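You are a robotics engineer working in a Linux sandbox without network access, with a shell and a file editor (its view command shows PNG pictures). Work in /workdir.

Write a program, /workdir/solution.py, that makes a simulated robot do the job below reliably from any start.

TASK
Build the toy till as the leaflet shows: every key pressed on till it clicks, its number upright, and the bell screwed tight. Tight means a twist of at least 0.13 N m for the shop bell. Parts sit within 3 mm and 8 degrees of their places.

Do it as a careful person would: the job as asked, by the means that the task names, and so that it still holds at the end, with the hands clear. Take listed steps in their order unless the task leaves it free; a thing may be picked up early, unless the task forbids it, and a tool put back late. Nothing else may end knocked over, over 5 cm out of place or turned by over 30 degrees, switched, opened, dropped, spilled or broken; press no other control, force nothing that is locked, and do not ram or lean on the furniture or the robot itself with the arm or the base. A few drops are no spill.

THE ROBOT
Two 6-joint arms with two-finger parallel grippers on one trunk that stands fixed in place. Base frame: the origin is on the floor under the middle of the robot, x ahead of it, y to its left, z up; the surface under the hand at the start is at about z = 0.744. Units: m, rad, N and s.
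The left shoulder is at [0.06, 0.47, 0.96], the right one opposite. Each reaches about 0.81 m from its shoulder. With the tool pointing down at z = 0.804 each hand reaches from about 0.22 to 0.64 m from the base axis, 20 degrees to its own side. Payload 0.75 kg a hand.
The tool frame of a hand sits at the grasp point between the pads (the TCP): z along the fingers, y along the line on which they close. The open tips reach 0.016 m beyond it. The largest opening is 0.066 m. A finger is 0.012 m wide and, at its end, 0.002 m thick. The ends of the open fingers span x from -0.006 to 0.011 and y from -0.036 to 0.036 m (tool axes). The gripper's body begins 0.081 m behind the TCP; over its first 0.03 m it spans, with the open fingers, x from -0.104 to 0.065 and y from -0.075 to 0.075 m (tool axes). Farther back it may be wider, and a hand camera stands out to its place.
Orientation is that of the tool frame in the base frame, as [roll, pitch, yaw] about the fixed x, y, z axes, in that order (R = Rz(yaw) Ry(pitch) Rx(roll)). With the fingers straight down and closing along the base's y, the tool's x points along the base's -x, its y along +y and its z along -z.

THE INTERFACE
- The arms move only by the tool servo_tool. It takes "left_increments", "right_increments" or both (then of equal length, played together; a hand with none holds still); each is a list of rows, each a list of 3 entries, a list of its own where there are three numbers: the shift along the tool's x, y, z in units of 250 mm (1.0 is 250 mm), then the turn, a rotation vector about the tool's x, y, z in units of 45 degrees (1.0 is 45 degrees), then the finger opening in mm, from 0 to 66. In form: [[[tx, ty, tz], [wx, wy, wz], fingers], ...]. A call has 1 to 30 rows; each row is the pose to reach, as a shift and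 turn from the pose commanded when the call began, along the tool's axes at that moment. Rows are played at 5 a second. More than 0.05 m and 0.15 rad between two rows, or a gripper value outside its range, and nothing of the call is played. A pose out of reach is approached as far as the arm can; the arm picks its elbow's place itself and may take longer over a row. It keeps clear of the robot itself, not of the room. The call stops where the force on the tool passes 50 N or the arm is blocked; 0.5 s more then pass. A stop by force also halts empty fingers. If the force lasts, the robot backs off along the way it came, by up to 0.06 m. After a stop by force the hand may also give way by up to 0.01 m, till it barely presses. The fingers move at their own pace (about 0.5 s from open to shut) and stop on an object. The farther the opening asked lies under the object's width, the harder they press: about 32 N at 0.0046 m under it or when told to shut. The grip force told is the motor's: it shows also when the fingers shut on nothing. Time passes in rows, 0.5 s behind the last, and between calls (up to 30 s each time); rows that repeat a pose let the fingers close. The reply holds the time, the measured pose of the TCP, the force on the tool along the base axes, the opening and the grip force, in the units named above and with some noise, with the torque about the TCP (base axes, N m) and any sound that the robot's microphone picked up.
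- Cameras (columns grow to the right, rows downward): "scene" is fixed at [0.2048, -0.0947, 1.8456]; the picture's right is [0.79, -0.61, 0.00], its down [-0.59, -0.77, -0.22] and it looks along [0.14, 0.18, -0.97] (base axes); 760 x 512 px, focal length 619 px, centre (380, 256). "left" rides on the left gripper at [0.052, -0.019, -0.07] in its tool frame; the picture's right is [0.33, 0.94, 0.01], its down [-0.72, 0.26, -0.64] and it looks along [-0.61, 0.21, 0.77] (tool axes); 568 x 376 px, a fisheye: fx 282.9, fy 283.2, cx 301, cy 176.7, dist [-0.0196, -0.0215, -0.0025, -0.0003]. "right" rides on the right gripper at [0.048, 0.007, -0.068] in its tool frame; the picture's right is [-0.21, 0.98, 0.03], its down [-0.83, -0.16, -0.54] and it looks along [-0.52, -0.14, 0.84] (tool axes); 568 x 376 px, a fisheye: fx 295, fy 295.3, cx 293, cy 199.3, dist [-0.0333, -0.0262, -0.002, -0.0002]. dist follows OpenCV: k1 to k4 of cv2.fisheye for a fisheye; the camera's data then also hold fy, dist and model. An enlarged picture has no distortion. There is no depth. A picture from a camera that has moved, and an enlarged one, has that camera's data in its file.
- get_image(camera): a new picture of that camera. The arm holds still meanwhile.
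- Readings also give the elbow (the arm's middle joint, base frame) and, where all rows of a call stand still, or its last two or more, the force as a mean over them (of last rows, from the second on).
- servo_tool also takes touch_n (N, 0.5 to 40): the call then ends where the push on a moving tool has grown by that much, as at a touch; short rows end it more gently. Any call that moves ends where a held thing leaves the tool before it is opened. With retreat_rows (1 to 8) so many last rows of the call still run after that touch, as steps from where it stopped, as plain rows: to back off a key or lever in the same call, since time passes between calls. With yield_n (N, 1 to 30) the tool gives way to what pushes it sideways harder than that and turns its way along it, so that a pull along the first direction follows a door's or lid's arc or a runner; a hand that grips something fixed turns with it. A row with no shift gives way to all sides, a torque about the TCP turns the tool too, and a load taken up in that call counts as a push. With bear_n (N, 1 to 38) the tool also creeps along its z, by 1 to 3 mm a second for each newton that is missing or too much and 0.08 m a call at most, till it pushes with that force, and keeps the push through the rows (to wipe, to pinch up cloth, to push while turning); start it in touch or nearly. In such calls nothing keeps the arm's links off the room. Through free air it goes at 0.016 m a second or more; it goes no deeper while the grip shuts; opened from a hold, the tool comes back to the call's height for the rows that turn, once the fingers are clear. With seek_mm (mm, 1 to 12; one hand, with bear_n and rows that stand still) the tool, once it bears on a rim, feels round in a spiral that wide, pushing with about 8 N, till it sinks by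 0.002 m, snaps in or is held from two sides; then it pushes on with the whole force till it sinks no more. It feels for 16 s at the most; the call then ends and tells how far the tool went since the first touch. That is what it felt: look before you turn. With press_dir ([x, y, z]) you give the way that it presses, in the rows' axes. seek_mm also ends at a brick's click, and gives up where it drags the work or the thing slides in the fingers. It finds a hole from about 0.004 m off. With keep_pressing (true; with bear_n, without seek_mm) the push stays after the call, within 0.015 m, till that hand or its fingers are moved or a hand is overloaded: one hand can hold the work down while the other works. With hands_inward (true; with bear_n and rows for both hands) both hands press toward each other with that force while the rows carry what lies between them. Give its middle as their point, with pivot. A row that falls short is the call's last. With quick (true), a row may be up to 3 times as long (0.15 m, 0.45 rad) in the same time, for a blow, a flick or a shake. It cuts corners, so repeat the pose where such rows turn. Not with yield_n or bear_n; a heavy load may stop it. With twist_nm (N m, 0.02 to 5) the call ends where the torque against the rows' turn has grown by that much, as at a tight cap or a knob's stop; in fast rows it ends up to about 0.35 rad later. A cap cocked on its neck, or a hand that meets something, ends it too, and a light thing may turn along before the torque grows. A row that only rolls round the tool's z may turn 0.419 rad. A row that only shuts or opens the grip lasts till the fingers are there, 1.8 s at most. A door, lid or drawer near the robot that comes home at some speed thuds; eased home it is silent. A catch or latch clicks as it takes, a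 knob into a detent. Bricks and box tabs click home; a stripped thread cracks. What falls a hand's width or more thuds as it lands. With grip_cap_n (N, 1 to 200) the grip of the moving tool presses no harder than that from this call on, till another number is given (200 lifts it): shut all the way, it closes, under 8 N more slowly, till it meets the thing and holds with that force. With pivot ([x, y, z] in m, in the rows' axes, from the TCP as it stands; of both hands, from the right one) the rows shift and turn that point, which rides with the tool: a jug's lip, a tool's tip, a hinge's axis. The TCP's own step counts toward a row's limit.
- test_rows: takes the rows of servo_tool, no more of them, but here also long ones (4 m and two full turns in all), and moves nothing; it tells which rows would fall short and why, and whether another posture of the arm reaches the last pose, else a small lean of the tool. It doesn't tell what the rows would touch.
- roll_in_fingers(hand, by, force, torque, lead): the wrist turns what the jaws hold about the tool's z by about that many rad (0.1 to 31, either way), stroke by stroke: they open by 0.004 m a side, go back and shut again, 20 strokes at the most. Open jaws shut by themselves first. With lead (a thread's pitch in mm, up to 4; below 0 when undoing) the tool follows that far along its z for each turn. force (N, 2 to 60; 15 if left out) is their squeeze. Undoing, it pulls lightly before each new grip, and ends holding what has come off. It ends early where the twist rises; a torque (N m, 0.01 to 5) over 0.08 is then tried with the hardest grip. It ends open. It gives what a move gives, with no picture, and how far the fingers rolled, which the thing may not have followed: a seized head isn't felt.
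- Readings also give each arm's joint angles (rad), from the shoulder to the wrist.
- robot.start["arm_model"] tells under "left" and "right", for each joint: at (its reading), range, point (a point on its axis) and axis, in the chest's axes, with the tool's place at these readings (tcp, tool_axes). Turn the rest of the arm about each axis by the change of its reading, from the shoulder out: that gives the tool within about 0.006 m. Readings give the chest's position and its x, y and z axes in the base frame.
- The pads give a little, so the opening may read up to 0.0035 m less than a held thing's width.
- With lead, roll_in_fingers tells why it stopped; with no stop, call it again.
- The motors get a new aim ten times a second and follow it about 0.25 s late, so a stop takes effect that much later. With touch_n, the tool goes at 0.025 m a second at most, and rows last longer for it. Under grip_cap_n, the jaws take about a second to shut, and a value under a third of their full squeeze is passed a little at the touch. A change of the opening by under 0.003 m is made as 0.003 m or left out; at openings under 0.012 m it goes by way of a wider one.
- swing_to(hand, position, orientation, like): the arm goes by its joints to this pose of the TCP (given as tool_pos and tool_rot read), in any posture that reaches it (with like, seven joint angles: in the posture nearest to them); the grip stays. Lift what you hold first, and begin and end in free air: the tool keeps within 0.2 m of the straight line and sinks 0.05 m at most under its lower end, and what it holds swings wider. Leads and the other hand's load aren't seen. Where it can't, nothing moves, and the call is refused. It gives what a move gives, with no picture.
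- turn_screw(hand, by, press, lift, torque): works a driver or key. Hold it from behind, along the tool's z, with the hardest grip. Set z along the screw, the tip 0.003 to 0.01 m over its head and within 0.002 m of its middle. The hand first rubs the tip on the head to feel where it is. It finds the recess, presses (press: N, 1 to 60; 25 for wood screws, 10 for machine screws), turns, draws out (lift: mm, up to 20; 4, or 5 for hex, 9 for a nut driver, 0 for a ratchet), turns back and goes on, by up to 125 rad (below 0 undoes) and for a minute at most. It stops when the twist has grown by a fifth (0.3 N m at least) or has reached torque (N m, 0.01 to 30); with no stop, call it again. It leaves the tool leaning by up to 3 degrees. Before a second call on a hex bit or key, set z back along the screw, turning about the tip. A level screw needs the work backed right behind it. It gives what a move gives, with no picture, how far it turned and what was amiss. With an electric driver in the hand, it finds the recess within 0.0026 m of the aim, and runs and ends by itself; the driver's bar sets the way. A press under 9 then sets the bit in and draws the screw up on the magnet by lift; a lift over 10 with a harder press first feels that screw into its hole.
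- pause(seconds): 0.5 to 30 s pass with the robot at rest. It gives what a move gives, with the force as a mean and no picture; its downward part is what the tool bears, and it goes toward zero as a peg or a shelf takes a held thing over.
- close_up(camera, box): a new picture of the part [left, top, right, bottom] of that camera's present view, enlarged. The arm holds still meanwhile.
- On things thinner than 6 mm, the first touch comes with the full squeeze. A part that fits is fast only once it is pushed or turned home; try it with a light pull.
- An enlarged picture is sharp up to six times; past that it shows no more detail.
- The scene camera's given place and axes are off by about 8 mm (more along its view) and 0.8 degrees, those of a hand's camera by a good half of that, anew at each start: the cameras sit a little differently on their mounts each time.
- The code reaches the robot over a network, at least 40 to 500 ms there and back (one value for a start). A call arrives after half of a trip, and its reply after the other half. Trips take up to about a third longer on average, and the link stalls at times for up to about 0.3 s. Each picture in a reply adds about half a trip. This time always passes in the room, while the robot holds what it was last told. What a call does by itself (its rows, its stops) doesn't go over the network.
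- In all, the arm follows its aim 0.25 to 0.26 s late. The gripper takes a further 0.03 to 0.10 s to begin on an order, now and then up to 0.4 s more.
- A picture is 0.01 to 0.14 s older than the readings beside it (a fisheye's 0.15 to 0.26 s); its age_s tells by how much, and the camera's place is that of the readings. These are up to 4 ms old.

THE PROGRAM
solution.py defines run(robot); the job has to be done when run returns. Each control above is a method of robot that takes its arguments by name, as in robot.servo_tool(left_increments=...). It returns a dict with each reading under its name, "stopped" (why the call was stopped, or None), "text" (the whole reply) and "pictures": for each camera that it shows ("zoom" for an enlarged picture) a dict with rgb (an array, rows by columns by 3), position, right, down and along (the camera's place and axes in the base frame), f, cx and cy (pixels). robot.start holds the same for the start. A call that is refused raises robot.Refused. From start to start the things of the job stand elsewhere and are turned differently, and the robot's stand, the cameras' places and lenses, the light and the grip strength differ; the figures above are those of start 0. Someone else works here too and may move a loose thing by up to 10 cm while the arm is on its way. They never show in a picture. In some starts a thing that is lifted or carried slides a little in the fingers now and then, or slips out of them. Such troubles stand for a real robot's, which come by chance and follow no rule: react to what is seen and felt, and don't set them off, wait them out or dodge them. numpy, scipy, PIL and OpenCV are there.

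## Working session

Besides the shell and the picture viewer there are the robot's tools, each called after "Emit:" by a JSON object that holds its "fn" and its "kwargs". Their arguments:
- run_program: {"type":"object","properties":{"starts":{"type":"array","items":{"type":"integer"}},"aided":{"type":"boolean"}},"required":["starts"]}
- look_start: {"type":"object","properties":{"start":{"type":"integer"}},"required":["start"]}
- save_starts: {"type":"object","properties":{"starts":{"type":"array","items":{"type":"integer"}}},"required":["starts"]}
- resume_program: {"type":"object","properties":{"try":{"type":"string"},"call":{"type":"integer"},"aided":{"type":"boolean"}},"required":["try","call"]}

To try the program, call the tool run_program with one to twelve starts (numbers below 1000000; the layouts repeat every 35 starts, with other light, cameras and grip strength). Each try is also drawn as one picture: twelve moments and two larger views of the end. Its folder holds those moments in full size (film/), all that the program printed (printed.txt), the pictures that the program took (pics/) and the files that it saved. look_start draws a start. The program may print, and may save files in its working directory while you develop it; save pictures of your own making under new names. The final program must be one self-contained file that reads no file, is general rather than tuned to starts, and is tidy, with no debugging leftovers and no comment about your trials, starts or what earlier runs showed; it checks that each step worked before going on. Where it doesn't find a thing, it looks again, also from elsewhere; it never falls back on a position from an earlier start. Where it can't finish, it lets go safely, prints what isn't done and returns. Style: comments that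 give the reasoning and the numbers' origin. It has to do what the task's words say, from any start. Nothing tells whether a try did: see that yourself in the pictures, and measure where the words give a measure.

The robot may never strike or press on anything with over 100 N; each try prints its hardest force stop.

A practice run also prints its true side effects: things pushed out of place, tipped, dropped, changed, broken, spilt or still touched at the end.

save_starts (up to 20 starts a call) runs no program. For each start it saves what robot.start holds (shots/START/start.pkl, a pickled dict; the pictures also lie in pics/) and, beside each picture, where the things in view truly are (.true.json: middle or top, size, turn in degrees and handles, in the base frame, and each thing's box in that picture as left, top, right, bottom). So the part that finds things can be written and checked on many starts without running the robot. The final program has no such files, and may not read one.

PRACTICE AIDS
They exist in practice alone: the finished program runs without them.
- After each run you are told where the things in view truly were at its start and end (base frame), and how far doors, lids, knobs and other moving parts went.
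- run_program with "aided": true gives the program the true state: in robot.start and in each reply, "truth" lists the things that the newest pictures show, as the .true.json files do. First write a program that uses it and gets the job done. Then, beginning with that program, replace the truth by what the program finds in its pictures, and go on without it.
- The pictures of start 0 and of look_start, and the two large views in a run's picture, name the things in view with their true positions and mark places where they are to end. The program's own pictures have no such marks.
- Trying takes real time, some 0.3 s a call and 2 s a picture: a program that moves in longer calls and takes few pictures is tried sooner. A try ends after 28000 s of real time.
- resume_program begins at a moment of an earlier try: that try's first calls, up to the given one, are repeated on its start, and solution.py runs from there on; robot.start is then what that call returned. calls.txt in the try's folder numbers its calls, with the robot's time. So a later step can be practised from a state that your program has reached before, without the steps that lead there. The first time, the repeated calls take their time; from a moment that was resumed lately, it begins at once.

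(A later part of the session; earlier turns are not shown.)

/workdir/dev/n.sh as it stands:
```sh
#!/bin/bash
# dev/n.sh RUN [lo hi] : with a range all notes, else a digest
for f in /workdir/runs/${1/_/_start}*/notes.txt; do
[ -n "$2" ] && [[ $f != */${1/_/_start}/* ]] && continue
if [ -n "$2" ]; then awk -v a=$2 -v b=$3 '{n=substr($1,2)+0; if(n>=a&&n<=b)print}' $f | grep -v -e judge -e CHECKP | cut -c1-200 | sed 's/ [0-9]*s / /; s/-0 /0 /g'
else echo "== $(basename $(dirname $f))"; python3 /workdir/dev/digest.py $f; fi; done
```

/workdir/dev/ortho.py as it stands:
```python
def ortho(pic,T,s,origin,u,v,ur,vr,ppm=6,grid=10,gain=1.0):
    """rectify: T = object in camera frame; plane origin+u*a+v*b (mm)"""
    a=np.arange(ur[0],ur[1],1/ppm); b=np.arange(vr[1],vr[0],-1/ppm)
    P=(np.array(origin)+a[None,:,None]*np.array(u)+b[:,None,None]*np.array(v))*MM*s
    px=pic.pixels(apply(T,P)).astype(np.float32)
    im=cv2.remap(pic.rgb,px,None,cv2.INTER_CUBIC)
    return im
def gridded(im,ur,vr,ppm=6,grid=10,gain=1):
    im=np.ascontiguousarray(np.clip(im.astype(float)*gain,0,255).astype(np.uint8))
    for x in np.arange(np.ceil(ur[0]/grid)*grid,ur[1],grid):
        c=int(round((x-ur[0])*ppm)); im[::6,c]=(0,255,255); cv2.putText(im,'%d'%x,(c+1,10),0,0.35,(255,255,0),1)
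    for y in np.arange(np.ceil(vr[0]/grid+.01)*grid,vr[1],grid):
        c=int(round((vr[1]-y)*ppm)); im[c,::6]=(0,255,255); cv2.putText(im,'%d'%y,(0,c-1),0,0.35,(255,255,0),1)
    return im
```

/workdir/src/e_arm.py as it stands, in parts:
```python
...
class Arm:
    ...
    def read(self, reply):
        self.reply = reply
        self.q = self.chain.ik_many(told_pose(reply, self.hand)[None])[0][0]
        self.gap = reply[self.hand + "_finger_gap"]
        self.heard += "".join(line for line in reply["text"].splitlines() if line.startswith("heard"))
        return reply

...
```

```bash
cd /workdir && cat src/i_hand.py
```

```text
# ---------------------------------------------------------------- taking and setting down

HOVER = 0.05                                         # over a grasp; the post's top is 36 mm over the fingertips
CARRY = 0.045                                        # a part is carried this high, which clears all others but the post
WEIGHTS = {"till": 5.0, "drawer": 1.5}               # N, by the arm's sag under them; the other parts weigh next to nothing


class Handler(Planner):
    """Takes parts up and sets them down, looking before and after."""

    def see_again(self, arm, part):
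        """Looks whether a part still lies as it did, within a few mm, and notes how it lies now."""
        was, rack = part.pose, self.parts["rack"]
        if part.on is rack:
            pic = arm.look(apply(rack.pose, rack.points * [1.2, 1.8, 3]))
            others = self.hiding(pic, [rack] + [coin for coin in self.pieces if coin.on is rack])
            T, share = settle_lying(pic, rack, rack.pose, others, 8 * MM)
            if share > 0.6:
                self.put(rack, T)
            score, T = next(((s, P) for coin, s, P in coins_in_rack(pic, self.parts, T, others) if coin is part), (0, None))
        else:
            pic = arm.look_at(apply(was, part.middle), part.radius + 0.02)
            others = self.hiding(pic, [part])
            score, T = judge(pic, part, *settle_lying(pic, part, was, others, 8 * MM), others, True)
        note("see_again", part.name, score, T if T is None else step_to(was, T) * 1e3)
        if score == 0:
            self.find(part, was[:3, 3])
            track = np.vstack([apply(P, 1.2 * part.points) for P in (was, part.pose)])      # it may have shoved others on its way
            for other in self.pieces:
                if other is not part and other.on is None and other.pose is not None and overlap(track, apply(other.pose, other.points)):
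                    self.find(other, other.pose[:3, 3])
            return False
        part.pose = T
        return np.all(np.abs(step_to(was, T)) < [6 * MM] * 3 + [0.15] * 3)

    def check_on(self, part):
        arm = self.nearest_arm(part.pose[:3, 3])
        if self.view_from(arm, part.pose[:3, 3], 0.24):
            self.see_again(arm, part)

    def built(self, pic):
        """The solids of the till and of the parts on it, in the till's frame.

        The drawer's front, and any side seen so aslant that it mirrors the table, would give false edges; they are masked.
        """
        camera = (inv(self.till.pose) @ pic.pose)[:3, 3]
        masks = [mask.resized(self.scale) for mask in SIDES
                 if mask is SIDES[0] or 0 < (camera - mask.middle * self.scale)[:2] @ unit(mask.middle[:2]) < 0.4 * camera[2]]
        return self.till.solids + masks + [solid.moved(inv(self.till.pose) @ part.pose, part.name in STEMS)
                                           for part in self.pieces if part.on is self.till for solid in part.solids]

    def see_till(self, arm, reach=8 * MM):
        """Measures the till from where the hand is."""
        till = self.till
        pic = arm.look(apply(till.pose, TILL[0].points * self.scale * 1.15))
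        others = self.hiding(pic, [till] + [part for part in self.pieces if part.on is till]) + self.in_hand(arm)
        solids, level = self.built(pic), levelled(till.pose, till.pose[2, 3])
        T, share = settle(pic, solids, level, others, reach)
        if share < 0.75:
            T, share = max((T, share), settle(pic, solids, level, others, 0.025), key=lambda f: f[1])
        note("see_till", share, step_to(till.pose, T) * 1e3)
        if share < (0.5 if norm((T - level)[:3, 3]) < 3 * MM else 0.6):
            raise Trouble("the till is not seen where it was")
        self.put(till, T)

    def find_till_again(self):
        """Looks for the till from above, wherever about its last place it may now stand."""
        till = self.till
        for spin, arm in itertools.product((0, 60 * DEG), sorted(self.arms.values(), key=lambda a: a.hand != self.busy)):
            if self.view_from(arm, till.pose[:3, 3], 0.38, spin):
                pic = arm.look_at(till.pose[:3, 3], 0.27)
                T, share = settle(pic, self.built(pic), till.pose, pic.fingers, 0.012)
                if share < 0.8:
                    fit = find_till(pic, self.table, self.built(pic))
                    if fit.share > share:
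                        T, share = settle(pic, self.built(pic), levelled(pic.pose @ fit.T, self.table), pic.fingers, 8 * MM)
                note("find_till_again", share, T)
                if share > 0.7:
                    return self.put(till, T)
        raise Trouble("the till is not to be seen")

    @staticmethod
    def in_hand(arm):
        return [(arm.part.solids, inv(arm.chain.mount) @ arm.held)] if arm.part else []

    def see_held(self, arm):
        """Measures how the part sits in the fingers. Flat between the pads it can only slide and swivel.

        An outline tells a swivel poorly, and with more freedom still it may settle on a bevel's inner edges.
        So each freedom is given only where the fit is much the better for it.
        """
        part, mount = arm.part, arm.chain.mount
        if not arm.holding:
            raise Trouble(f"the {part} has slipped out of the fingers")
        if part.name == "bell":                      # it mirrors the fingers, and shows no outline between them
            return
        pic = arm.look(apply(arm.tool @ arm.held, part.middle + (part.points - part.middle) * (1 + 0.012 / part.radius)))
        ray = unit((apply(arm.held, part.middle) - mount[:3, 3]) * [1, 0, 1])

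        def fitted(reach, depth=0.0, swivel=0.0, play=0.003, skew=0.0005):
            held = pose(FINGERTIP - Ry(swivel) @ FINGERTIP + depth * ray, Ry(swivel)) @ arm.held
            prior = belief([4 * MM, 0.04 * skew, 2 * MM, skew, play, skew], held)
            rough = fit_shape(pic, part.solids, inv(mount) @ held, prior, reach, pic.fingers, reach / 14)
            return fit_shape(pic, part.solids, rough.T, prior, MM, pic.fingers, 0.2 * MM)

        best = fitted(4 * MM)
        if best.share < 0.9:
            best = max(best, fitted(3 * MM, -3 * MM), fitted(3 * MM, 3 * MM), key=lambda f: f.share)
        for enough, skew in ((0.8, 0.0005), (0.55, 0.02)):
            if best.share < enough:
                rival = max([fitted(0.012, skew=skew)] + [fitted(9 * MM, 0, a, 0.12, skew) for a in (0, -0.25, 0.25, -0.5, 0.5)],
                            key=lambda f: round(f.share, 1))
                best = rival if rival.share > max(best.share + 0.12, 0.7) else best
        note("see_held", part.name, best.share, arm.gap * 1e3, best.share and step_to(np.eye(4), mount @ best.T @ inv(arm.held)) * 1e3)
        if best.share > 0.55:
            arm.held = mount @ best.T

    def steer(self, arm, T, within, way=Z, tries=3):
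        """Trims the tool till the fingertips are near where T has them, and tells how near; along way, a third counts.

        Each order lands about 1 mm off at random, so this is a matter of trying again.
        """
        for k in range(tries + 1):
            miss = apply(T, FINGERTIP) - apply(arm.tool, FINGERTIP)
            off = norm(miss - 2 / 3 * (miss @ way) * way)
            if off < within or k == tries:
                note("steer", k, miss * 1e3)
                return off
            arm.trim(T)

    def take(self, arm, part, width, tool):
        """From the hover over a part: down, with the fingers as wide as its neighbours allow, and grip."""
        ways = width + 2 * LEEWAY * np.array([2.4, 2, 1.5, 1])
        free = self.crowding(arm, np.array([tool] * 3), ways[:3] + 4 * MM, self.obstacles(part)[:1]) == 0
        arm.grip(ways[np.argmax([*free, True])])
        arm.check(arm.line(raised(tool, 0.5 * MM), 0.08))
        if self.steer(arm, tool, 2 * MM, tool[:3, 1]) > 6 * MM:
            raise Trouble(f"the fingers don't get down beside the {part}")
        arm.check(arm.grip(0, 2))
        note("grip", part.name, arm.gap * 1e3, width * 1e3, arm.reply[arm.hand + "_grip_force"])
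        if abs(arm.gap - width) > min(4.5 * MM, 0.7 * width):
            raise Trouble(f"the fingers shut to {arm.gap / MM:.1f} mm on the {part}")
        grasps = (part.twins[:, None] @ part.grasps).reshape(-1, 4, 4)
        found = inv(part.pose) @ arm.tool
        grasp = grasps[np.argmin(np.sum((grasps - found) ** 2 * [1, 1, 1, 1e3], (1, 2)))]
        arm.part, arm.held = part, inv(nudge(grasp, step_to(grasp, found) * [1, 0, 1, 0, 1, 0]))
        arm.span, arm.origin, arm.load = arm.gap, part.pose, WEIGHTS.get(part.name, 0.0)
        part.pose = part.on = None

    def let_go(self, arm, T, leeway=LEEWAY):
        """Opens the fingers a little, with the part at rest at pose T, and draws the hand up.

        A light part can cling to a pad. Shutting the fingers over it tells; then it is pressed down and let go again.
        """
        part, tool, arm.load = arm.part, arm.tool, 0.0
        for _ in range(3):
            arm.grip(arm.span + 2 * leeway + MM, 2)
            part.pose, arm.part = T, None
            arm.rise(HOVER, 0.1)
            arm.grip(0)
            if arm.gap < 2 * MM:
                return arm.check(arm.grip(OPEN))
            part.pose, arm.part = None, part
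            arm.check(arm.line(raised(tool, -2 * MM), 0.04, learn=False))
        part.on = None
        raise Trouble(f"the {part} clings to the fingers")

    def tool_for(self, arm, T, seating=False):
        """The tool's pose that has the held part at pose T, or at a twin of it."""
        cost, tools = self.holds(arm, arm.part, T[None], self.obstacles(arm.part, 10.0), seating,
                                 (inv(arm.held)[None], np.array([arm.gap])))
        if np.isinf(cost[0, 0]):
            raise Trouble(f"the {arm.part} has turned in the fingers")
        return tools[0, 0]

    def set_down(self, arm, T):
        """Lays the held part at pose T, unless the camera sees or the hand feels that something has been put there."""
        part = arm.part
        self.travel(arm, raised(self.tool_for(arm, T), CARRY))
        self.see_held(arm)
        ground = np.vstack([np.r_[T[:2, 3], self.table] + circle(share * (part.radius + 0.012), 0) for share in (0.3, 0.7, 1)])
        view = Overview(arm.look_at(ground.mean(0), part.radius + 0.06), self.table)
        coloured = (view.tints != GREY) & ~view.covered(self.hiding(view.pic, ()) + self.in_hand(arm), 4)
        note("set_down", view.shows(coloured, ground).mean())
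        if T is arm.origin or view.shows(coloured, ground).mean() < 0.08:
            arm.load = 0.0                           # the table is to bear it
            arm.line(self.tool_for(arm, T), 0.05, learn=False)
            note("down", (arm.tool @ arm.held - T)[:3, 3] * 1e3)
            if T is arm.origin or (arm.tool @ arm.held - T)[2, 3] < 7 * MM:
                return self.let_go(arm, T)
        self.floor = stamp(np.uint8(self.floor), ground, 0) > 0
        raise Trouble(f"something lies where the {part} was to be set down")

    def put_aside(self, arm):
        """Lays the held part on free table: back where it lay; else upright if the hand can; else as it hangs in the fingers."""
        part, grasp = arm.part, (inv(arm.held)[None], np.array([arm.gap]))
        obstacles = self.obstacles(part, 10.0)
        for R in [None] * (part.name not in SLOTS) + [part.rests[0][0][:3, :3], (arm.tool @ arm.held)[:3, :3]]:
            poses = arm.origin[None] if R is None else self.lying(part, R)
            cost = self.holds(arm, part, poses, obstacles, grasps=grasp)[0][:, 0] if len(poses) else [np.inf]
            if np.min(cost) < 10:
                return self.set_down(arm, arm.origin if R is None else poses[np.argmin(cost)])
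        self.set_down(arm, arm.origin)

    def fetch(self, part, park=False):
        """Gets the part into a hand that can seat it; or, to park it, onto free table."""
        for _ in range(8):
            arm, width, tool, stopover = self.plan(part, park)
            grasp, arm.opening = inv(part.pose) @ tool, OPEN
            self.travel(arm, raised(tool, HOVER))
            if self.see_again(arm, part):
                self.take(arm, part, width, part.pose @ grasp)
                arm.rise(CARRY)
                self.see_held(arm)
                if stopover is None:
                    return arm
                self.set_down(arm, stopover)
                if park:
                    return arm
        raise Trouble(f"the {part} could not be taken")

    def in_the_way(self, part):
        """Whether a part lies on the till's site; or on its way there, unless it can't be moved and the till must go over it."""
        points = apply(part.pose, part.points)
        return overlap(self.footprint(self.site, 0.01, part), points) or overlap(self.swept(), points) and self.movable(part)

    def clear_site(self):
        """Parks what lies on the till's site; then makes sure that nothing near it has been moved onto it meanwhile."""
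        for _ in range(3):
            for part in sorted(filter(self.in_the_way, self.pieces), key=lambda p: -p.pose[1, 3]):
                self.fetch(part, park=True)
            for part in sorted(self.pieces, key=lambda p: p.pose[1, 3]):
                if overlap(self.footprint(self.site, 0.1), apply(part.pose, part.points)):
                    self.check_on(part)
            if not any(map(self.in_the_way, self.pieces)):
                return
        raise Trouble("the till's site can't be cleared")

    def till_move(self, sites, costs):
        """Settles on one of these sites and on the route there. Gives the arm that carries the till, and its grasp's number."""
        till, obstacles, arms, totals = self.till, self.obstacles(self.till), list(self.arms.values()), []
        tips = till.grasps[:, :3, 3] + till.grasps[:, :3, :3] @ FINGERTIP
        off_centre = 60 * norm(tips[:, :2] * (1 - np.abs(till.grasps[:, :2, 1])))       # its weight would swivel it between the pads
        for arm in arms:
            cost, tools = self.holds(arm, till, np.array([till.pose, *sites]), obstacles)
            # A stretched arm barely lifts the till. Leaning the tool brings the wrist, 0.2 m behind it, nearer the shoulder.
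            cost += (np.maximum(norm(tools[..., :2, 3] - 0.2 * tools[..., :2, 2] - arm.chain.shoulder[:2]) - 0.48, 0) / 0.04) ** 2
            totals.append(cost[0] + cost[1:] + off_centre + np.reshape(costs, (-1, 1)))
        for index in np.argsort(totals, None)[:np.isfinite(totals).sum()]:
            a, site, k = np.unravel_index(index, np.shape(totals))
            shift, angle = (sites[site] - till.pose)[:3, 3], yaw_of(sites[site] @ inv(till.pose))
            route = [pose(till.pose[:3, 3] + s * shift, Rz(s * s * angle) @ till.pose[:3, :3]) for s in np.linspace(0, 1, 13)]
            angles, ok = arms[a].chain.ik_many(np.array([raised(T @ till.grasps[k], 0.04) for T in route]), -4 * MM)
            if ok.all() and np.abs(np.diff(angles, axis=0)).max() < 0.7:
                note("till_move", totals[a][site, k], arms[a].hand, till.grasps[k], sites[site])
                self.site, self.route = sites[site], route
                return arms[a], k
        self.site = None
        raise Trouble("no hand can carry the till")

    def bring_till(self):
        """Clears a site that both hands reach, and carries the till there by a key's stem."""
        till = self.till
        if self.site is None:
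            self.till_move(*self.sites())
        self.clear_site()
        checkpoint(self, "parked")
        arm, k = self.till_move([self.site], 0)
        grasp, arm.opening = till.grasps[k], OPEN
        self.travel(arm, raised(till.pose @ grasp, HOVER))
        self.see_till(arm)
        passed = np.maximum(self.heights([till]), self.clutter)[stamp(np.zeros(GRID, np.uint8), self.swept(), 1) > 0]
        lift = np.clip(passed.max() - self.table + 0.025, 0.04, 0.085)
        way = [arm.near(raised(T @ grasp, lift)) for T in self.route]
        self.take(arm, till, till.widths[k], till.pose @ grasp)
        # So loaded, the joints' friction alone can read as enough force for a stop; then the way is taken up again.
        for _ in range(4):
            if not arm.follow([way[:1], way], 0.05) or not arm.holding:
                break
            way = way[np.argmin(norm(way - arm.angles)):]
        arm.load = 0.0
        if not arm.holding or norm((arm.tool - self.site @ grasp)[:2, 3]) > 0.03:
            raise Trouble("the till could not be carried to its site")
        arm.check(arm.line(self.site @ grasp, 0.04, learn=False))
        self.let_go(arm, self.site)
        self.see_till(arm, 0.02)
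        if np.any(np.abs(step_to(self.site, till.pose)) > [0.015] * 3 + [0.15] * 3):
            raise Trouble("the till has not come to its site")
        self.site, self.route = till.pose, [till.pose]

    def recover(self):
        """After a trouble: empties the hands, draws them up, and finds out anew where the things near them are."""
        spot = self.arms[self.busy].tool[:3, 3]
        for arm in sorted(self.arms.values(), key=lambda a: a.hand != self.busy):
            if arm.part is self.till:
                T, arm.load = levelled(arm.tool @ arm.held, self.table), 0.0
                if arm.holding:
                    arm.follow([[arm.near(T @ inv(arm.held))]], 0.04, False)
                self.let_go(arm, T)
            elif arm.holding:
                arm.part.tried.append(arm.tool[:3, 0])
                self.withdraw(arm)
                self.see_held(arm)
                self.put_aside(arm)
            elif arm.hand == self.busy:
                arm.part, arm.load = None, 0.0
                arm.grip(max(arm.opening, arm.gap + LEEWAY))
                arm.rise(HOVER * (arm.tool[2, 3] < self.table + 0.2))
        self.find_till_again()
        for part in self.pieces:
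            if part.pose is None:
                self.find(part, spot)
            elif part.on is None and norm((part.pose[:3, 3] - spot)[:2]) < part.radius + 0.13:
                self.check_on(part)

    def withdraw(self, arm):
        """Draws the held part out of its seat, if it is in it."""
        x, y, z = (inv(self.seat_of(arm.part)) @ arm.tool @ arm.held)[:3, 3]
        if arm.part.name == "drawer" and abs(x) < 0.02 and y > -0.07 and z < 0.01:
            arm.check(arm.line(shifted(arm.tool, (-0.075 - y) * self.till.pose[:3, 1]), 0.04, learn=False))
        arm.rise(0.03)
```

```bash
cd /workdir && cat dev/t_plan.py; cat dev/common.py; cat src/b_parts.py
```

```text
exec(open('/workdir/dev/common.py').read())
for run in sorted(glob.glob('/workdir/runs/03[01]_*')):
    r=run.split('/')[-1]
    c=cell_at(r)
    t0=time.time(); arm,k=c.till_move(*c.sites()); P=[p for p in c.pieces if p.pose is not None]; msg=[]
    for p in sorted(filter(c.in_the_way,P),key=lambda p:-p.pose[1,3]):
        try: p.pose=c.plan(p,True)[3]; msg.append(p.name)
        except Trouble as e: msg.append('!'+p.name)
    msg.append('| left'); msg+=[p.name for p in P if c.in_the_way(p)]; msg.append('|')
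    passed = np.maximum(c.heights([c.till]), c.clutter)[stamp(np.zeros(GRID, np.uint8), c.swept(), 1) > 0]; msg.append('%.0f|'%(1e3*(passed.max()-c.table)))
    c.put(c.till,c.site); c.route=[c.site]
    for p in P:
        try:
            for i in range(5):
                a,w,tool,stop=c.plan(p)
                if stop is None: break
                p.pose=stop
            if i: msg.append(f'{p.name}+{i}')
        except Trouble as e: msg.append('!'+p.name)
        p.pose=c.seat_of(p)
        if p.name=='drawer': c.poke(p,(0,-82,12),[p.pose,c.till.pose@p.place])
        p.pose=c.till.pose@p.place; p.on=c.till
    print(r[-2:],'%.1fs'%(time.time()-t0),*msg)
import sys,time,glob; sys.path.insert(0,'/workdir/dev')
from ld import *
for f in sorted(glob.glob('/workdir/src/[a-y]_*.py'))+['/workdir/dev/ba.py']: exec(compile(open(f).read(),f,'exec'))
np.set_printoptions(precision=1,suppress=True,linewidth=200)
def fing(ch,gap): return [(FINGERS[s],inv(ch.mount)@pose([0,s*gap/2,0])) for s in(1,-1)]
def calpic(p,CH):
    h=p['cam']; c=CH[h]; q=c.ik_many(toolT(p['last'],h)[None])[0][0]
    pic=Picture(p,c.fk(q+c.offsets)@c.mount); pic.others=fing(c,p['last'][h+'_finger_gap']); return pic
exec(open('/workdir/dev/ortho.py').read())
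def note(*a): pass
def stream(path):
    out=[]
    with open(path,'rb') as f:
        while True:
            try: out.append(pickle.load(f))
            except EOFError: return out
def looks(run,lo=0,hi=10**9):
    out=[]
    for d in stream(f'/workdir/runs/{run}/looks.pkl'):
        if not lo<=d['n']<=hi: continue
        rgb=cv2.imdecode(d['png'],1) if d['file'] is None else np.ascontiguousarray(cv2.imread(f"/workdir/runs/{run}/pics/{d['file']}")[...,::-1])
        p=Picture(dict(rgb=rgb,f=d['f'],cx=d['centre'][0]+.5,cy=d['centre'][1]+.5),d['pose'],[(FINGERS[s],inv(d['mount'])@pose([0,s*d['gap']/2,0])) for s in(1,-1)])
        p.n,p.hand,p.q,p.gap,p.mount=d['n'],d['hand'],d['q'],d['gap'],d['mount']; out.append(p)
    return out
def start_of(run):
    st,d=pickle.load(open(sorted(glob.glob(f'/workdir/runs/{run}/cp/*.pkl'),key=lambda f:int(f.split('/')[-1][:-4]))[0],'rb'))
    for p in st['pictures'].values(): p['rgb']=np.zeros(p['shape'],np.uint8)
    return st,d[1]
import json
NAMES={'till body':'till','cash insert':'drawer','display post':'post','price display':'display','paper roll':'roll','gold play coin':'gold','silver play coin':'silver','brown play coin':'brown',**{f'number {w} key':str(i) for i,w in enumerate('zero one two three four five six seven eight nine'.split())}}
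def truth(s,till):
    T={NAMES[t['name']]:pose([*t['centre'][:2],t['foot_top_z'][0]],Rz(t['yaw']*DEG)) for t in json.load(open(glob.glob(f'/workdir/shots/{s}/pics/*scene.true.json')[0]))['things']}
    return {k:till@inv(T['till'])@v for k,v in T.items()}
class D(dict): __getattr__=dict.get
def adjust(make,par,O,free=None,its=9,reach=.008):
    """O: [pic,guess,scale,others,prior]"""
    for it in range(its):
        sl=(1.0 if it<its/3 else 0.5 if it<its*2/3 else 0.25)*MM; F=[]
        for pic,g,s,oth,pr in O:
            f=fit_shape(pic,[x.resized(s) for x in make(D(par))],g,pr,reach,oth,sl); f.guess,f.prior=g,pr; F.append(f)
        par,sd,r=bundle(lambda p:make(D(p)),par,free or list(par),[(o[0],f,o[2]) for o,f in zip(O,F) if f.share>.4],sig=0.7,slack=sl)
    print(round(r,2),' '.join(f'{k}={par[k]:.2f}({sd[k]:.2f})' for k in sd),np.round([f.share*100 for f in F]).astype(int))
    return par,F
_t=open('/workdir/dev/devtail.py').read(); _pk=pickle; _ST={}
exec(_t[_t.index('def _fmt'):_t.index('def note')]+_t[_t.index('def restore'):_t.index('_run=run')])
def cell_at(run,n=None,cls=None):
    class R: start={}
    fs=sorted(glob.glob(f'/workdir/runs/{run}/cp/*.pkl'),key=lambda f:int(f.split('/')[-1][:-4]))
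    return restore(cls or globals().get('Builder') or globals().get('Handler') or globals().get('Planner') or Cell,R(),fs[n or 0] if not n or n<20 else f'/workdir/runs/{run}/cp/{n}.pkl')
def mapimg(c):
    im=np.zeros(GRID+(3,),np.uint8); im[c.floor]=(90,90,90); im[c.clutter>c.table+MM]=(150,100,40)
    h=c.heights(); im[h>c.table+MM]=(60,120,220)
    if getattr(c,'site',None) is not None: cv2.polylines(im,[cv2.convexHull(np.int32(np.stack(cells_of(c.footprint(c.site))[::-1],-1)))],True,(255,255,0))
    im=np.ascontiguousarray(im[::-1,::-1])
    for p in c.parts.values():
        if p.pose is not None: i,j=cells_of(p.pose[:3,3]); cv2.putText(im,p.name[:3],(int(GRID[1]-j-3),int(GRID[0]-i+3)),0,0.35,(255,255,255))
    return im[60:430,130:770]


# The printed signs as pen strokes: x,y in mm on the key's top, strokes parted by semicolons.
STROKES = {
    "0": "0,5 2,4 3,1 3,-1 2,-4 0,-5 -2,-4 -3,-1 -3,1 -2,4 0,5; -4,-7.3 4,-7.3",
    "1": "-2,3 0,5 0,-5; -2,-5 2,-5",
    "2": "-3,3 -2,5 1,5 3,3 2,0 -2,-3 -3,-5 3,-5",
    "3": "-3,3 -1,5 1,5 3,3 2,1 0,0 2,-1 3,-3 1,-5 -1,-5 -3,-3",
    "4": "2,-5 2,5 1,5 -3.5,-2.7 3.5,-2.7",
    "5": "2.5,5 -2,5 -3,0 0,1 2,0 3,-2 2,-4.5 0,-5 -3,-4",
    "6": "3,4 1,5 -1,5 -3,1 -3,-2 -1,-5 1,-5 3,-2 2,1 -1,1 -3,-1; -4,-7.3 4,-7.3",
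    "7": "-3,5 3,5 0,-1 -1,-5",
    "8": "0,0 2,1 3,3 1,5 -1,5 -3,3 -2,1 2,-1 3,-3 1,-5 -1,-5 -3,-3 -2,-1 0,0; -4,-7.3 4,-7.3",
    "9": "-3,-4 -1,-5 1,-5 3,-1 3,2 1,5 -1,5 -3,2 -2,-1 1,-1 3,1; -4,-7.3 4,-7.3",
    "total": "-4.5,2.6 4.5,2.6; -4.5,-2.6 4.5,-2.6",
}
X, Y, Z = np.eye(3)


def sign_image(name):
    """The sign at 2 px a mm, 18 mm square."""
    image = np.zeros((144, 144), np.float32)
    for stroke in STROKES[name].split(";"):
        points = np.array([pair.split(",") for pair in stroke.split()], float)
        cv2.polylines(image, [np.int32(points * 8 + 72)], False, 1, 10 if points[0, 1] < -7 else 16)
    return cv2.GaussianBlur(cv2.resize(image, (36, 36), interpolation=cv2.INTER_AREA), (0, 0), 0.8)


SIGNS = {name: sign_image(name) for name in STROKES}


def turns(axis, count, flip=None):
    """Equal turns about an axis; with flip, each also after a half turn about that other axis."""
    flips = [np.eye(3)] if flip is None else [np.eye(3), turn(flip * np.pi)]
    return np.array([pose(R=turn(axis * 2 * np.pi * k / count) @ F) for F in flips for k in range(count)])


class Part:
    """One piece of the kit: its shape, how it is held, where it belongs, and where it is.

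    grips: (point, closing axis, width, how far the fingertips pass the point), in mm;
    twins: turns that leave it as good as it was; lookalikes: turns that leave its outline as it was;
    rests: the ways it can lie, as (turn, the yaw after which that repeats), the usual one first.
    """

    def __init__(self, name, colour, scale, solids, place, grips, rests, twins=turns(Z, 1), lookalikes=turns(Z, 1)):
        self.name, self.colour, self.scale = name, colour, scale
        self.solids = [solid.resized(scale) for solid in solids]
        self.points = np.vstack([solid.points for solid in self.solids])
        self.points = self.points[ConvexHull(self.points).vertices]
        self.middle = (self.points.min(0) + self.points.max(0)) / 2
        self.radius = norm(self.points - self.middle).max()
        self.place = pose(np.array(place) * MM * scale)
        self.twins, self.lookalikes = twins, lookalikes
        # A grasp is the tool's pose in the part's frame: each grip from every side, but no two that twins make alike.
        self.grasps, self.widths = np.zeros((0, 4, 4)), []
        for (point, axis, width, beyond), way, angle in itertools.product(grips, (1, -1), np.arange(0, 360, 7.5)):
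            R = turn(axis * angle * DEG) @ np.c_[np.cross(way * axis, -Z if axis[2] == 0 else Y), way * axis, -Z if axis[2] == 0 else Y]
            tip = FINGERTIP * [name != "bell", 1, 1]             # the bell has to turn on the wrist's own axis
            grasp = pose((point + R[:, 2] * beyond) * MM * scale - R @ tip, R)
            if not np.any(np.abs((twins @ grasp)[:, None] - self.grasps).max((2, 3)) < 1e-6):
                self.grasps, self.widths = np.r_[self.grasps, [grasp]], np.r_[self.widths, width * MM * scale]
        self.rests = [(pose([0, 0, -(self.points @ R[2]).min()], R), period * DEG) for R, period in rests]
        self.done = self.clicked = False
        self.tried = []                              # the tool's x at failed attempts; the next had better come from another side
        self.lose()

    def lose(self):
        """pose: where it is; score: how good that sighting was; on: the rack or the till, if it rides on one."""
        self.pose, self.score, self.on = None, 0.0, None

    def __str__(self):
        return f"key {self.name}" if self.name in STEMS else f"{self.name} coin" if self.name in SLOTS else self.name


def kit(scale):
    """The till, the rack in which the coins come, and then the pieces in the leaflet's order."""
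    level, on_side, on_end = np.eye(3), Rx(90 * DEG), Ry(90 * DEG)
    parts = [Part("till", "red", scale, TILL, (0, 0, 0),
                  [((*STEMS[name], 55), axis, 8.75, 3) for name, axis in (("total", X), ("9", X), ("9", Y), ("6", X), ("6", Y))],
                  [(level, 360)]),
             Part("rack", "wood", scale, [block("wood", 151.3, 41.4, 0, 13, 3, bevel=0.5)], (0, 0, 0), [], [(level, 180)])]

    shape = [block("yellow", 150, 112, 3, 34, 5.5), block("yellow", 150, 112, 2, 3, 1.5), block(None, 146, 108, 0, 2),
             lathed("blue", ((6.4, -56), (9.1, -73), (6.6, -78)), 1, (0, 0, 18))]
    shape += [block("shade", 45.5, 103.2, 34, 34.02, 0, x) for x in (-48.85, 0, 48.85)]
    grips = [((0, y, 20), X, 51.8, 4) for y in (-24, -12, 0)]                           # across both dividers
    grips += [((x, y, 22), Y, 4, 3) for x, y in ((-49, -54), (49, -54), (0, 54))]       # by the front or back wall
    grips += [((x, 0, 22), X, 3, 3) for x in (-73.3, 73.3)]                             # by a side wall
    parts.append(Part("drawer", "yellow", scale, shape, (0, -24.7, SILL), grips, [(level, 360)], lookalikes=turns(Z, 2)))

    dome = [(17 * np.cos(a), 5.5 + 9.3 * np.sin(a)) for a in np.linspace(0, 1.4, 6)]
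    shape = [lathed("chrome", ((17, -7), (17, 5.5))), lathed("chrome", dome, edges=False),
             lathed("chrome", ((2.5, 14.5), (3.1, 20), (2, 21.4)), edges=False)]
    parts.append(Part("bell", "chrome", scale, shape, (*STUD, 65.4), [((0, 0, 0), Y, 34, 3.5)], [(level, 1)], turns(Z, 24)))

    for name in [*"".join(KEY_ROWS), "total"]:
        colour = "green" if name == "total" else "blue" if name in "789" else "yellow" if name in "456" else "grey"
        shape = [block(colour, 20.85, 56.85 if name == "total" else 20.85, -7.5, 7.5, 2.85, bevel=1)]
        common = name, colour, scale, shape, (*STEMS[name], DECK + 7.5)
        if name == "total":
            parts.append(Part(*common, [((0, 0, 0), X, 21, 3.5), ((0, 0, 0), Y, 57, 3.5)], [(level, 180), (on_end, 180)],
                              turns(Z, 2), turns(Z, 2, X)))
        else:
            parts.append(Part(*common, [((0, 0, 0), axis, 21, 3.5) for axis in (X, Y)], [(level, 90), (on_side, 180)],
                              lookalikes=turns(Z, 4, X)))

    for name, colour in (("brown", "brown"), ("silver", "grey"), ("gold", "brown")):
        y, r = SLOTS[name][0], SLOTS[name][1] / 2
        shape = [lathed(colour, ((r - 0.7, -2.5), (r, -1.8), (r, 1.8), (r - 0.7, 2.5)), 1)]
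        parts.append(Part(name, colour, scale, shape, (80, y, DECK + r), [((0, 0, 0), Y, 5, -2.5), ((0, 0, 0), X, 2 * r, 1.5)],
                          [(on_side, 1), (level, 180)], turns(Y, 48, Z)))

    shape = [lathed("grey", ((15.8, -16), (15.8, 16)), 0), lathed("blue", ((3, -28), (3.9, -27), (3.9, 27), (3, 28)), 0)]
    parts.append(Part("roll", "grey", scale, shape, (*FORKS, 70.6), [((0, 0, 0), Y, 31.6, 7)], [(level, 180)], turns(X, 2, Z)))

    shape = [Solid("grey", ring(19, 19, -21.4, 1), ring(22, 22, -19.9, 1.8), ring(22, 22, 17.3, 1.8), ring(19, 19, 18.8, 1)),
             block("grey", 14, 14, -33, -21.4), block("grey", 14, 14, 18.8, 33, bevel=2)]
    parts.append(Part("post", "grey", scale, shape, (*SOCKET, SOCKET_TOP + 21.4), [((0, 0, 3), Y, 22, 6)],
                      [(level, 90), (on_side, 360)], turns(Z, 4)))

    shape = [block("blue", 84, 24, -20, 20, 3, bevel=1.5)]
    parts.append(Part("display", "blue", scale, shape, (*SOCKET, SOCKET_TOP + 60.2), [((0, 0, 0), Y, 24, 3), ((0, 0, 0), Z, 40, 3)],
                      [(level, 180), (on_side, 180), (on_end, 180)], lookalikes=turns(Z, 2, X)))
    return {part.name: part for part in parts}
```

```bash
cd /workdir && grep -h "proud roll" runs/03*/notes.txt | awk '{print $1,$5,$6,$7,$8,$9,$10}' | head -90 | column -c 200; cat dev/show.py
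```

```text
# usage: show.py RUN cols scale n1 n2 a-b ... : looks with their last fits per shape -> /tmp/a.png
exec(open('/workdir/dev/common.py').read())
run,cols,sc=sys.argv[1],int(sys.argv[2]),float(sys.argv[3]); want=[]
run=[r.split('/')[-1] for r in sorted(glob.glob('/workdir/runs/'+run.replace('_','_start')))][0]
for a in sys.argv[4:]: want+=list(range(int(a.split('-')[0]),int(a.split('-')[-1])+1))
try: F=stream(f'/workdir/runs/{run}/fits.pkl')
except FileNotFoundError: F=[]
out=[]
for p in looks(run,min(want),max(want)):
    if p.n not in want: continue
    im=p.rgb.copy(); G={}
    for f in F:
        if f[0]==p.n and (f[1] not in G or f[2]>=G[f[1]][2]-0.1): G[f[1]]=f
    for f in G.values():
        for u,k in zip(f[4].astype(float),f[5]): cv2.circle(im,(int(round(u[0]*8)),int(round(u[1]*8))),8,(0,255,0) if k else (255,0,255),-1,cv2.LINE_AA,3)
    im=np.ascontiguousarray(im[::-1,::-1]); cv2.putText(im,'#%d '%p.n+' '.join('%.2f'%f[2] for f in G.values()),(5,25),0,0.8,(255,255,0),2); out.append(im)
mont(out,cols,scale=sc)bash: column: command not found
```

```bash
cd /workdir && for d in runs/03[0125]_*; do echo -n "${d: -2}: "; grep -h "proud roll" $d/notes.txt | head -4 | awk '{printf "%s %s %s %s %s %s| ", $1,$5,$6,$7,$8,$10}'; echo; done; OMP_NUM_THREADS=1 python3 dev/show.py 035_87 3 0.7 899-902 913-916; grep -n -B2 -A12 "^TILL" src/b_models.py
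```

```text
36: #1203 0.51 <-1.1 -1.1 1.3 t0.2>| #1206 0.61 <1.1 -0.4 9.8 t1.0>| #1210 0.35 <-0.3 -0.0 0.5 t1.4>| #1215 0.7 <2.1 -0.5 10.3 t2.0>| 
60: #930 1 <-0.4 -0.1 0.0 t0.7>| #1028 0.98 <-0.3 -0.8 -0.2 t0.7>| 
61: 
63: #915 0.99 <-0.5 0.8 -0.3 t0.6>| #985 0.99 <0.0 -0.4 0.4 t0.7>| 
64: 
65: #872 1 <-1.4 -0.1 0.8 t0.2>| #944 1 <-1.2 -0.7 0.1 t0.8>| 
66: #919 1 <0.4 -0.1 1.1 t0.3>| #980 1 <0.2 0.8 0.2 t0.9>| 
67: #992 0.97 <0.9 0.8 0.1 t0.3>| #1114 1 <1.5 -0.3 0.9 t0.6>| 
70: #863 1 <-0.3 -0.0 1.2 t0.2>| #931 1 <0.0 0.8 1.0 t0.2>| 
72: #908 1 <-0.8 0.4 0.6 t0.2>| 
73: 
74: #1002 1 <-0.2 -0.2 1.5 t0.2>| #1069 1 <-0.3 1.0 0.7 t0.1>| 
75: #885 1 <1.4 0.2 0.9 t0.7>| #951 1 <-0.0 -0.3 0.3 t0.7>| 
76: 
77: 
78: #989 1 <-0.7 -0.4 1.1 t0.3>| #1064 1 <0.7 0.5 2.9 t0.9>| #1067 1 <0.8 0.6 3.0 t0.8>| #1078 0.99 <-1.1 -0.9 0.6 t0.2>| 
79: 
80: #853 1 <-0.4 0.1 0.6 t0.3>| #914 1 <0.9 0.7 1.3 t0.5>| 
81: #944 1 <0.4 0.4 0.7 t0.3>| #1011 1 <1.0 -0.5 0.5 t0.7>| 
82: 
83: #863 1 <0.6 -0.4 1.5 t0.4>| #926 1 <0.8 0.9 1.2 t0.2>| 
84: #891 1 <-1.5 0.4 0.5 t0.4>| #965 0.99 <-1.6 -0.4 -0.0 t0.6>| 
85: #801 1 <-0.3 -0.2 1.0 t0.4>| #889 1 <0.7 0.5 1.5 t0.6>| 
86: #1017 1 <-0.7 -0.1 0.3 t0.2>| #1088 1 <0.3 0.6 0.8 t0.7>| 
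87: #899 1 <-0.3 -0.7 2.0 t0.5>| #902 1 <0.2 0.6 2.2 t0.8>| #912 1 <-1.0 0.2 2.5 t0.3>| #915 1 <0.4 0.7 2.3 t0.7>| 
88: #873 1 <-0.4 0.0 0.4 t0.4>| #947 1 <0.0 0.7 0.6 t0.8>| 
89: #879 1 <-0.6 0.1 1.4 t0.6>| #973 0.99 <-0.5 0.6 1.3 t0.2>| 
90: #1023 0.99 <0.3 0.6 -0.2 t0.4>| #1088 1 <0.6 1.0 -0.3 t0.8>| 
91: 
92: 
93: #1053 1 <-0.6 0.7 -0.0 t0.6>| #1116 1 <-0.4 1.1 -0.3 t0.9>| 
94: #949 1 <0.3 0.0 0.8 t0.1>| #1028 1 <0.7 -0.5 -0.0 t0.7>| 
90-
91-
92:TILL = till_solids()
93-SIDES = [block(None, w, d, 0, 44, 0, x, y) for w, d, x, y in ((220, 0.4, 0, -82), (220, 0.4, 0, 82), (0.4, 164, -110, 0), (0.4, 164, 110, 0))]
94-FINGERS = {side: finger(side) for side in (1, -1)}
95-FINGERTIP = np.array([3.3, 0, 16.3]) * MM            # midway between the ends of the fingers
96-GRIPPER = [block(None, 44, 152, -101, -77), block(None, 64, 64, -220, -85, 0, -6),          # rail, motors
97-           Solid(None, ring(16, 46, -94, 0, -96), ring(80, 46, -118, 0, -76), ring(50, 46, -140, 0, -62))]
98-FINGER_POINTS = np.vstack([FINGERS[1][0].points, edge_points(FINGERS[1][:1], 6 * MM), edge_points(FINGERS[1][1:], 14 * MM)])
99-GRIPPER_POINTS, CAMERA_POINTS = edge_points(GRIPPER, 20 * MM), edge_points([block(None, 30, 30, -26, 8, 6, 4)], 12 * MM)
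```

View /tmp/a.png

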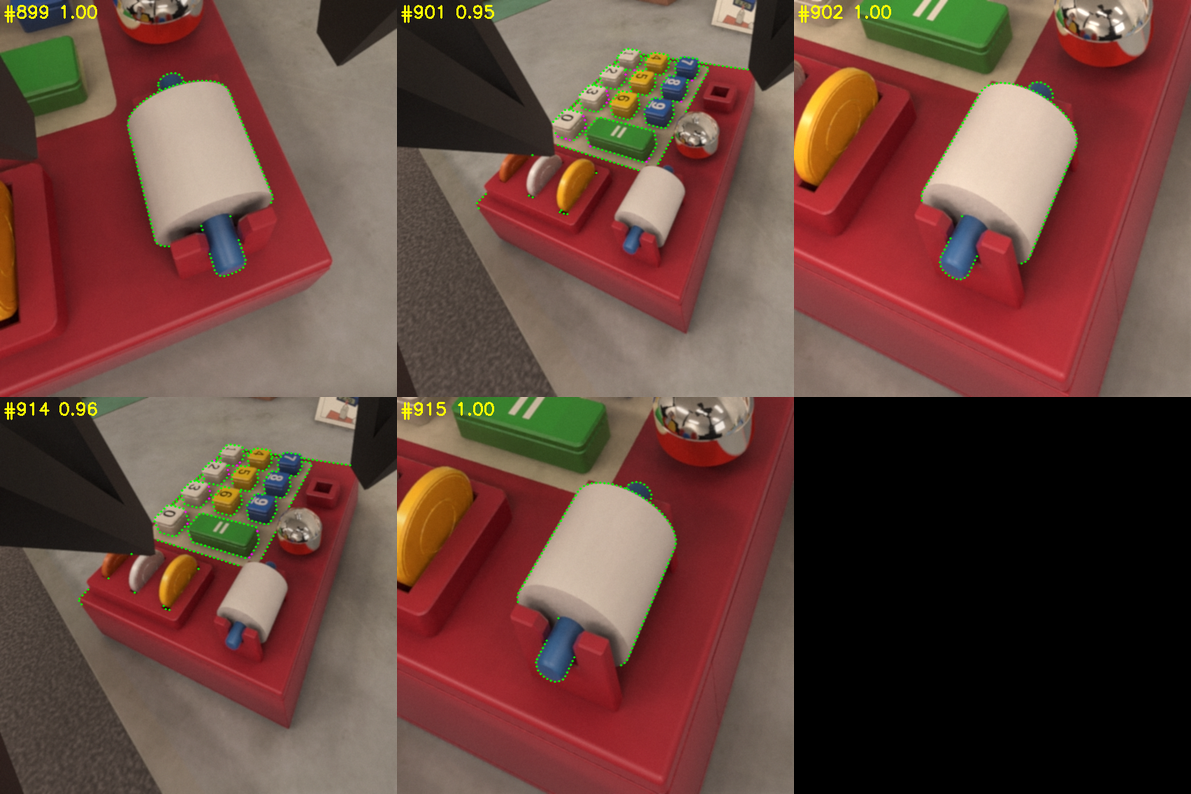

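```bash
cd /workdir && cat > /tmp/p.py <<'E'
import glob,re,collections,numpy as np
D=collections.defaultdict(list)
for f in sorted(glob.glob('runs/03[125]_*/notes.txt')):
    L=open(f).read().split('\n')
    lt=max([i for i,l in enumerate(L) if ' tighten ' in l],default=10**9)
    for i,l in enumerate(L):
        m=re.search(r'proud (\S+) (\S+) <(\S+) (\S+) (\S+)',l)
        if m:
            n=m[1]
            if n=='bell' and i<lt: continue
            D['key' if n.isdigit() else n].append((float(m[2]),-float(m[4]) if n=='drawer' else float(m[5]),f.split('/')[1][-2:]))
for n,v in D.items():
    g=np.array([x[1] for x in v if x[0]>=.7])
    print(n,len(v),'unseen',sum(x[0]<.7 for x in v),np.round(np.percentile(g,[0,10,50,90,100]),1),[(x[2],x[1]) for x in v if x[0]>=.7 and x[1]>1.6 and x[2]!='87'][:12])
E
python3 /tmp/p.py; dev/n.sh 035_88 919 935; dev/n.sh 035_89 945 961
```

```text
drawer 74 unseen 12 [-1.2  0.2  1.  66.5 68.7] [('70', 65.0), ('72', 64.2), ('74', 64.4), ('75', 60.9), ('78', 68.2), ('79', 66.4), ('80', 64.7), ('81', 67.1), ('82', 68.7), ('83', 67.6), ('84', 61.8), ('84', 1.8)]
bell 42 unseen 0 [-3.9 -2.8 -1.2 -0.4  0.1] []
key 240 unseen 10 [-2.1 -0.5  0.1  0.5  4.1] [('78', 4.1), ('79', 1.8)]
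total 23 unseen 3 [-2.4 -1.5 -1.  -0.4 -0.2] []
brown 33 unseen 0 [-2.  -1.6 -0.4  0.4  1.7] [('84', 1.7)]
silver 34 unseen 0 [-2.3 -1.7 -0.2  1.   1.9] [('72', 1.9), ('85', 1.9)]
gold 36 unseen 0 [-2.7 -1.4 -0.1  1.6  2.8] [('70', 2.2), ('74', 2.8), ('78', 1.9), ('80', 2.3)]
roll 83 unseen 0 [-0.3  0.4  2.3  3.   6.2] [('78', 2.9), ('78', 3.0)]
post 30 unseen 0 [-0.6 -0.5  0.   0.6  1. ] []
display 30 unseen 0 [-0.5  0.1  0.6  1.2  1.4] []
#919 proud display 1 <0.5 -0.4 0.6 y-0.2 t0.6>
#923 see_till 0.93 [1.1 0.24 1.4 1.6 -2.9 1.2]
#924 proud drawer 0.81 <0.1 -3.5 -0.0 y-0.2 t0.8>
#924 poke left 1.8 <0.0 -81.4 28.7 y-90.0 t172.0>
#926 see_till 0.85 [-0.2 0.01 -0.08 -1.5 -2 -5.2]
#933 see_till 0.89 [-0.55 3.5 -0.37 -0.12 1.6 -8.3]
#934 proud drawer 0.75 <0.1 -0.9 -0.0 y-0.6 t1.1>
#946 see_till 0.85 [-0.07 0.12 -0.42 0.55 5.5 2]
#947 proud drawer 0.74 <-0.1 -1.9 -0.0 y-0.4 t0.5>
#949 see_till 0.86 [0.24 0.17 0.16 0.09 -0.04 -0]
#950 proud drawer 0.74 <-0.3 -1.7 0.0 y-0.4 t0.3>
#950 poke left 1.7 <0.0 -74.9 27.7 y-90.0 t172.0>
#952 see_till 0.84 [0.13 -0.2 -0.72 -0.81 -1.2 -5.4]
#959 see_till 0.86 [0.11 5.5 0.13 1.2 -0.89 -3.7]
#960 proud drawer 0.72 <-0.3 -0.7 0.0 y0.0 t0.6>
```

```bash
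cd /workdir && cat dev/sub.py; dev/n.sh 035_90 222 232;  dev/n.sh 035_90 245 254; grep -h " set_down \| down " runs/035_*/notes.txt | awk '$3=="set_down"{print $4}' | sort -n | tail -8 | xargs; grep -h " down " runs/035_*/notes.txt | awk '{print $6}' | tr -d ']' | sort -n | tail -8 | xargs
```

```text
def sub(p,a,b):
    import glob; p=glob.glob('/workdir/src/'+p+'*')[0] if '/' not in p else p
    s=open(p).read(); assert s.count(a)==1,(p,a,s.count(a)); open(p,'w').write(s.replace(a,b))
def subdef(p,name,new):
    """replaces a def (function or method) by new text"""
    import glob,re; p=glob.glob('/workdir/src/'+p+'*')[0]; L=open(p).read().split('\n')
    i=[k for k,l in enumerate(L) if re.match(r'\s*def '+name+r'\(',l)]; assert len(i)==1,(name,i); i=i[0]
    ind=len(L[i])-len(L[i].lstrip()); j=i+1
    while j<len(L) and (not L[j].strip() or len(L[j])-len(L[j].lstrip())>ind): j+=1
    while not L[j-1].strip(): j-=1
    L[i:j]=new.strip('\n').split('\n') if new else []
    if not new: del L[i]
    open(p,'w').write('\n'.join(L))
#223 see_again 6 0.92 [-0.05 0.18 0 0 0 6.2]
#225 steer 0 [0.36 -1.1 -0.85]
#226 grip 6 21.6 22.5 32.4
#228 see_held 6 0.8 21.6 [0.1 0 0.11 0.01 0.09 0.01]
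#230 see_held 6 1 21.6 [-0.03 0 0.23 0.03 -0.03 0.02]
#231 set_down 0.48
#231 TROUBLE something lies where the key 6 was to be set down
#245 see_again 6 0.93 [1.7 3.1 0 0 0 1.1]
#247 steer 0 [0.76 -0.42 0.06]
#248 grip 6 21.6 22.5 33.4
#250 see_held 6 0.85 21.6 [-0.65 0 0.18 0.01 0.12 -0]
#252 see_held 6 1 21.6 [-0.07 0 0.36 0.03 0.1 -0]
#253 set_down 0.09
#253 TROUBLE something lies where the key 6 was to be set down
0 0 0 0 0 0.06 0.09 0.48
0.97 1 1.1 1.1 1.1 1.2 1.4 2.4
```

```bash
cd /workdir && OMP_NUM_THREADS=1 python3 dev/show.py 035_90 2 0.7 231 253
```

```text
(no output)
```

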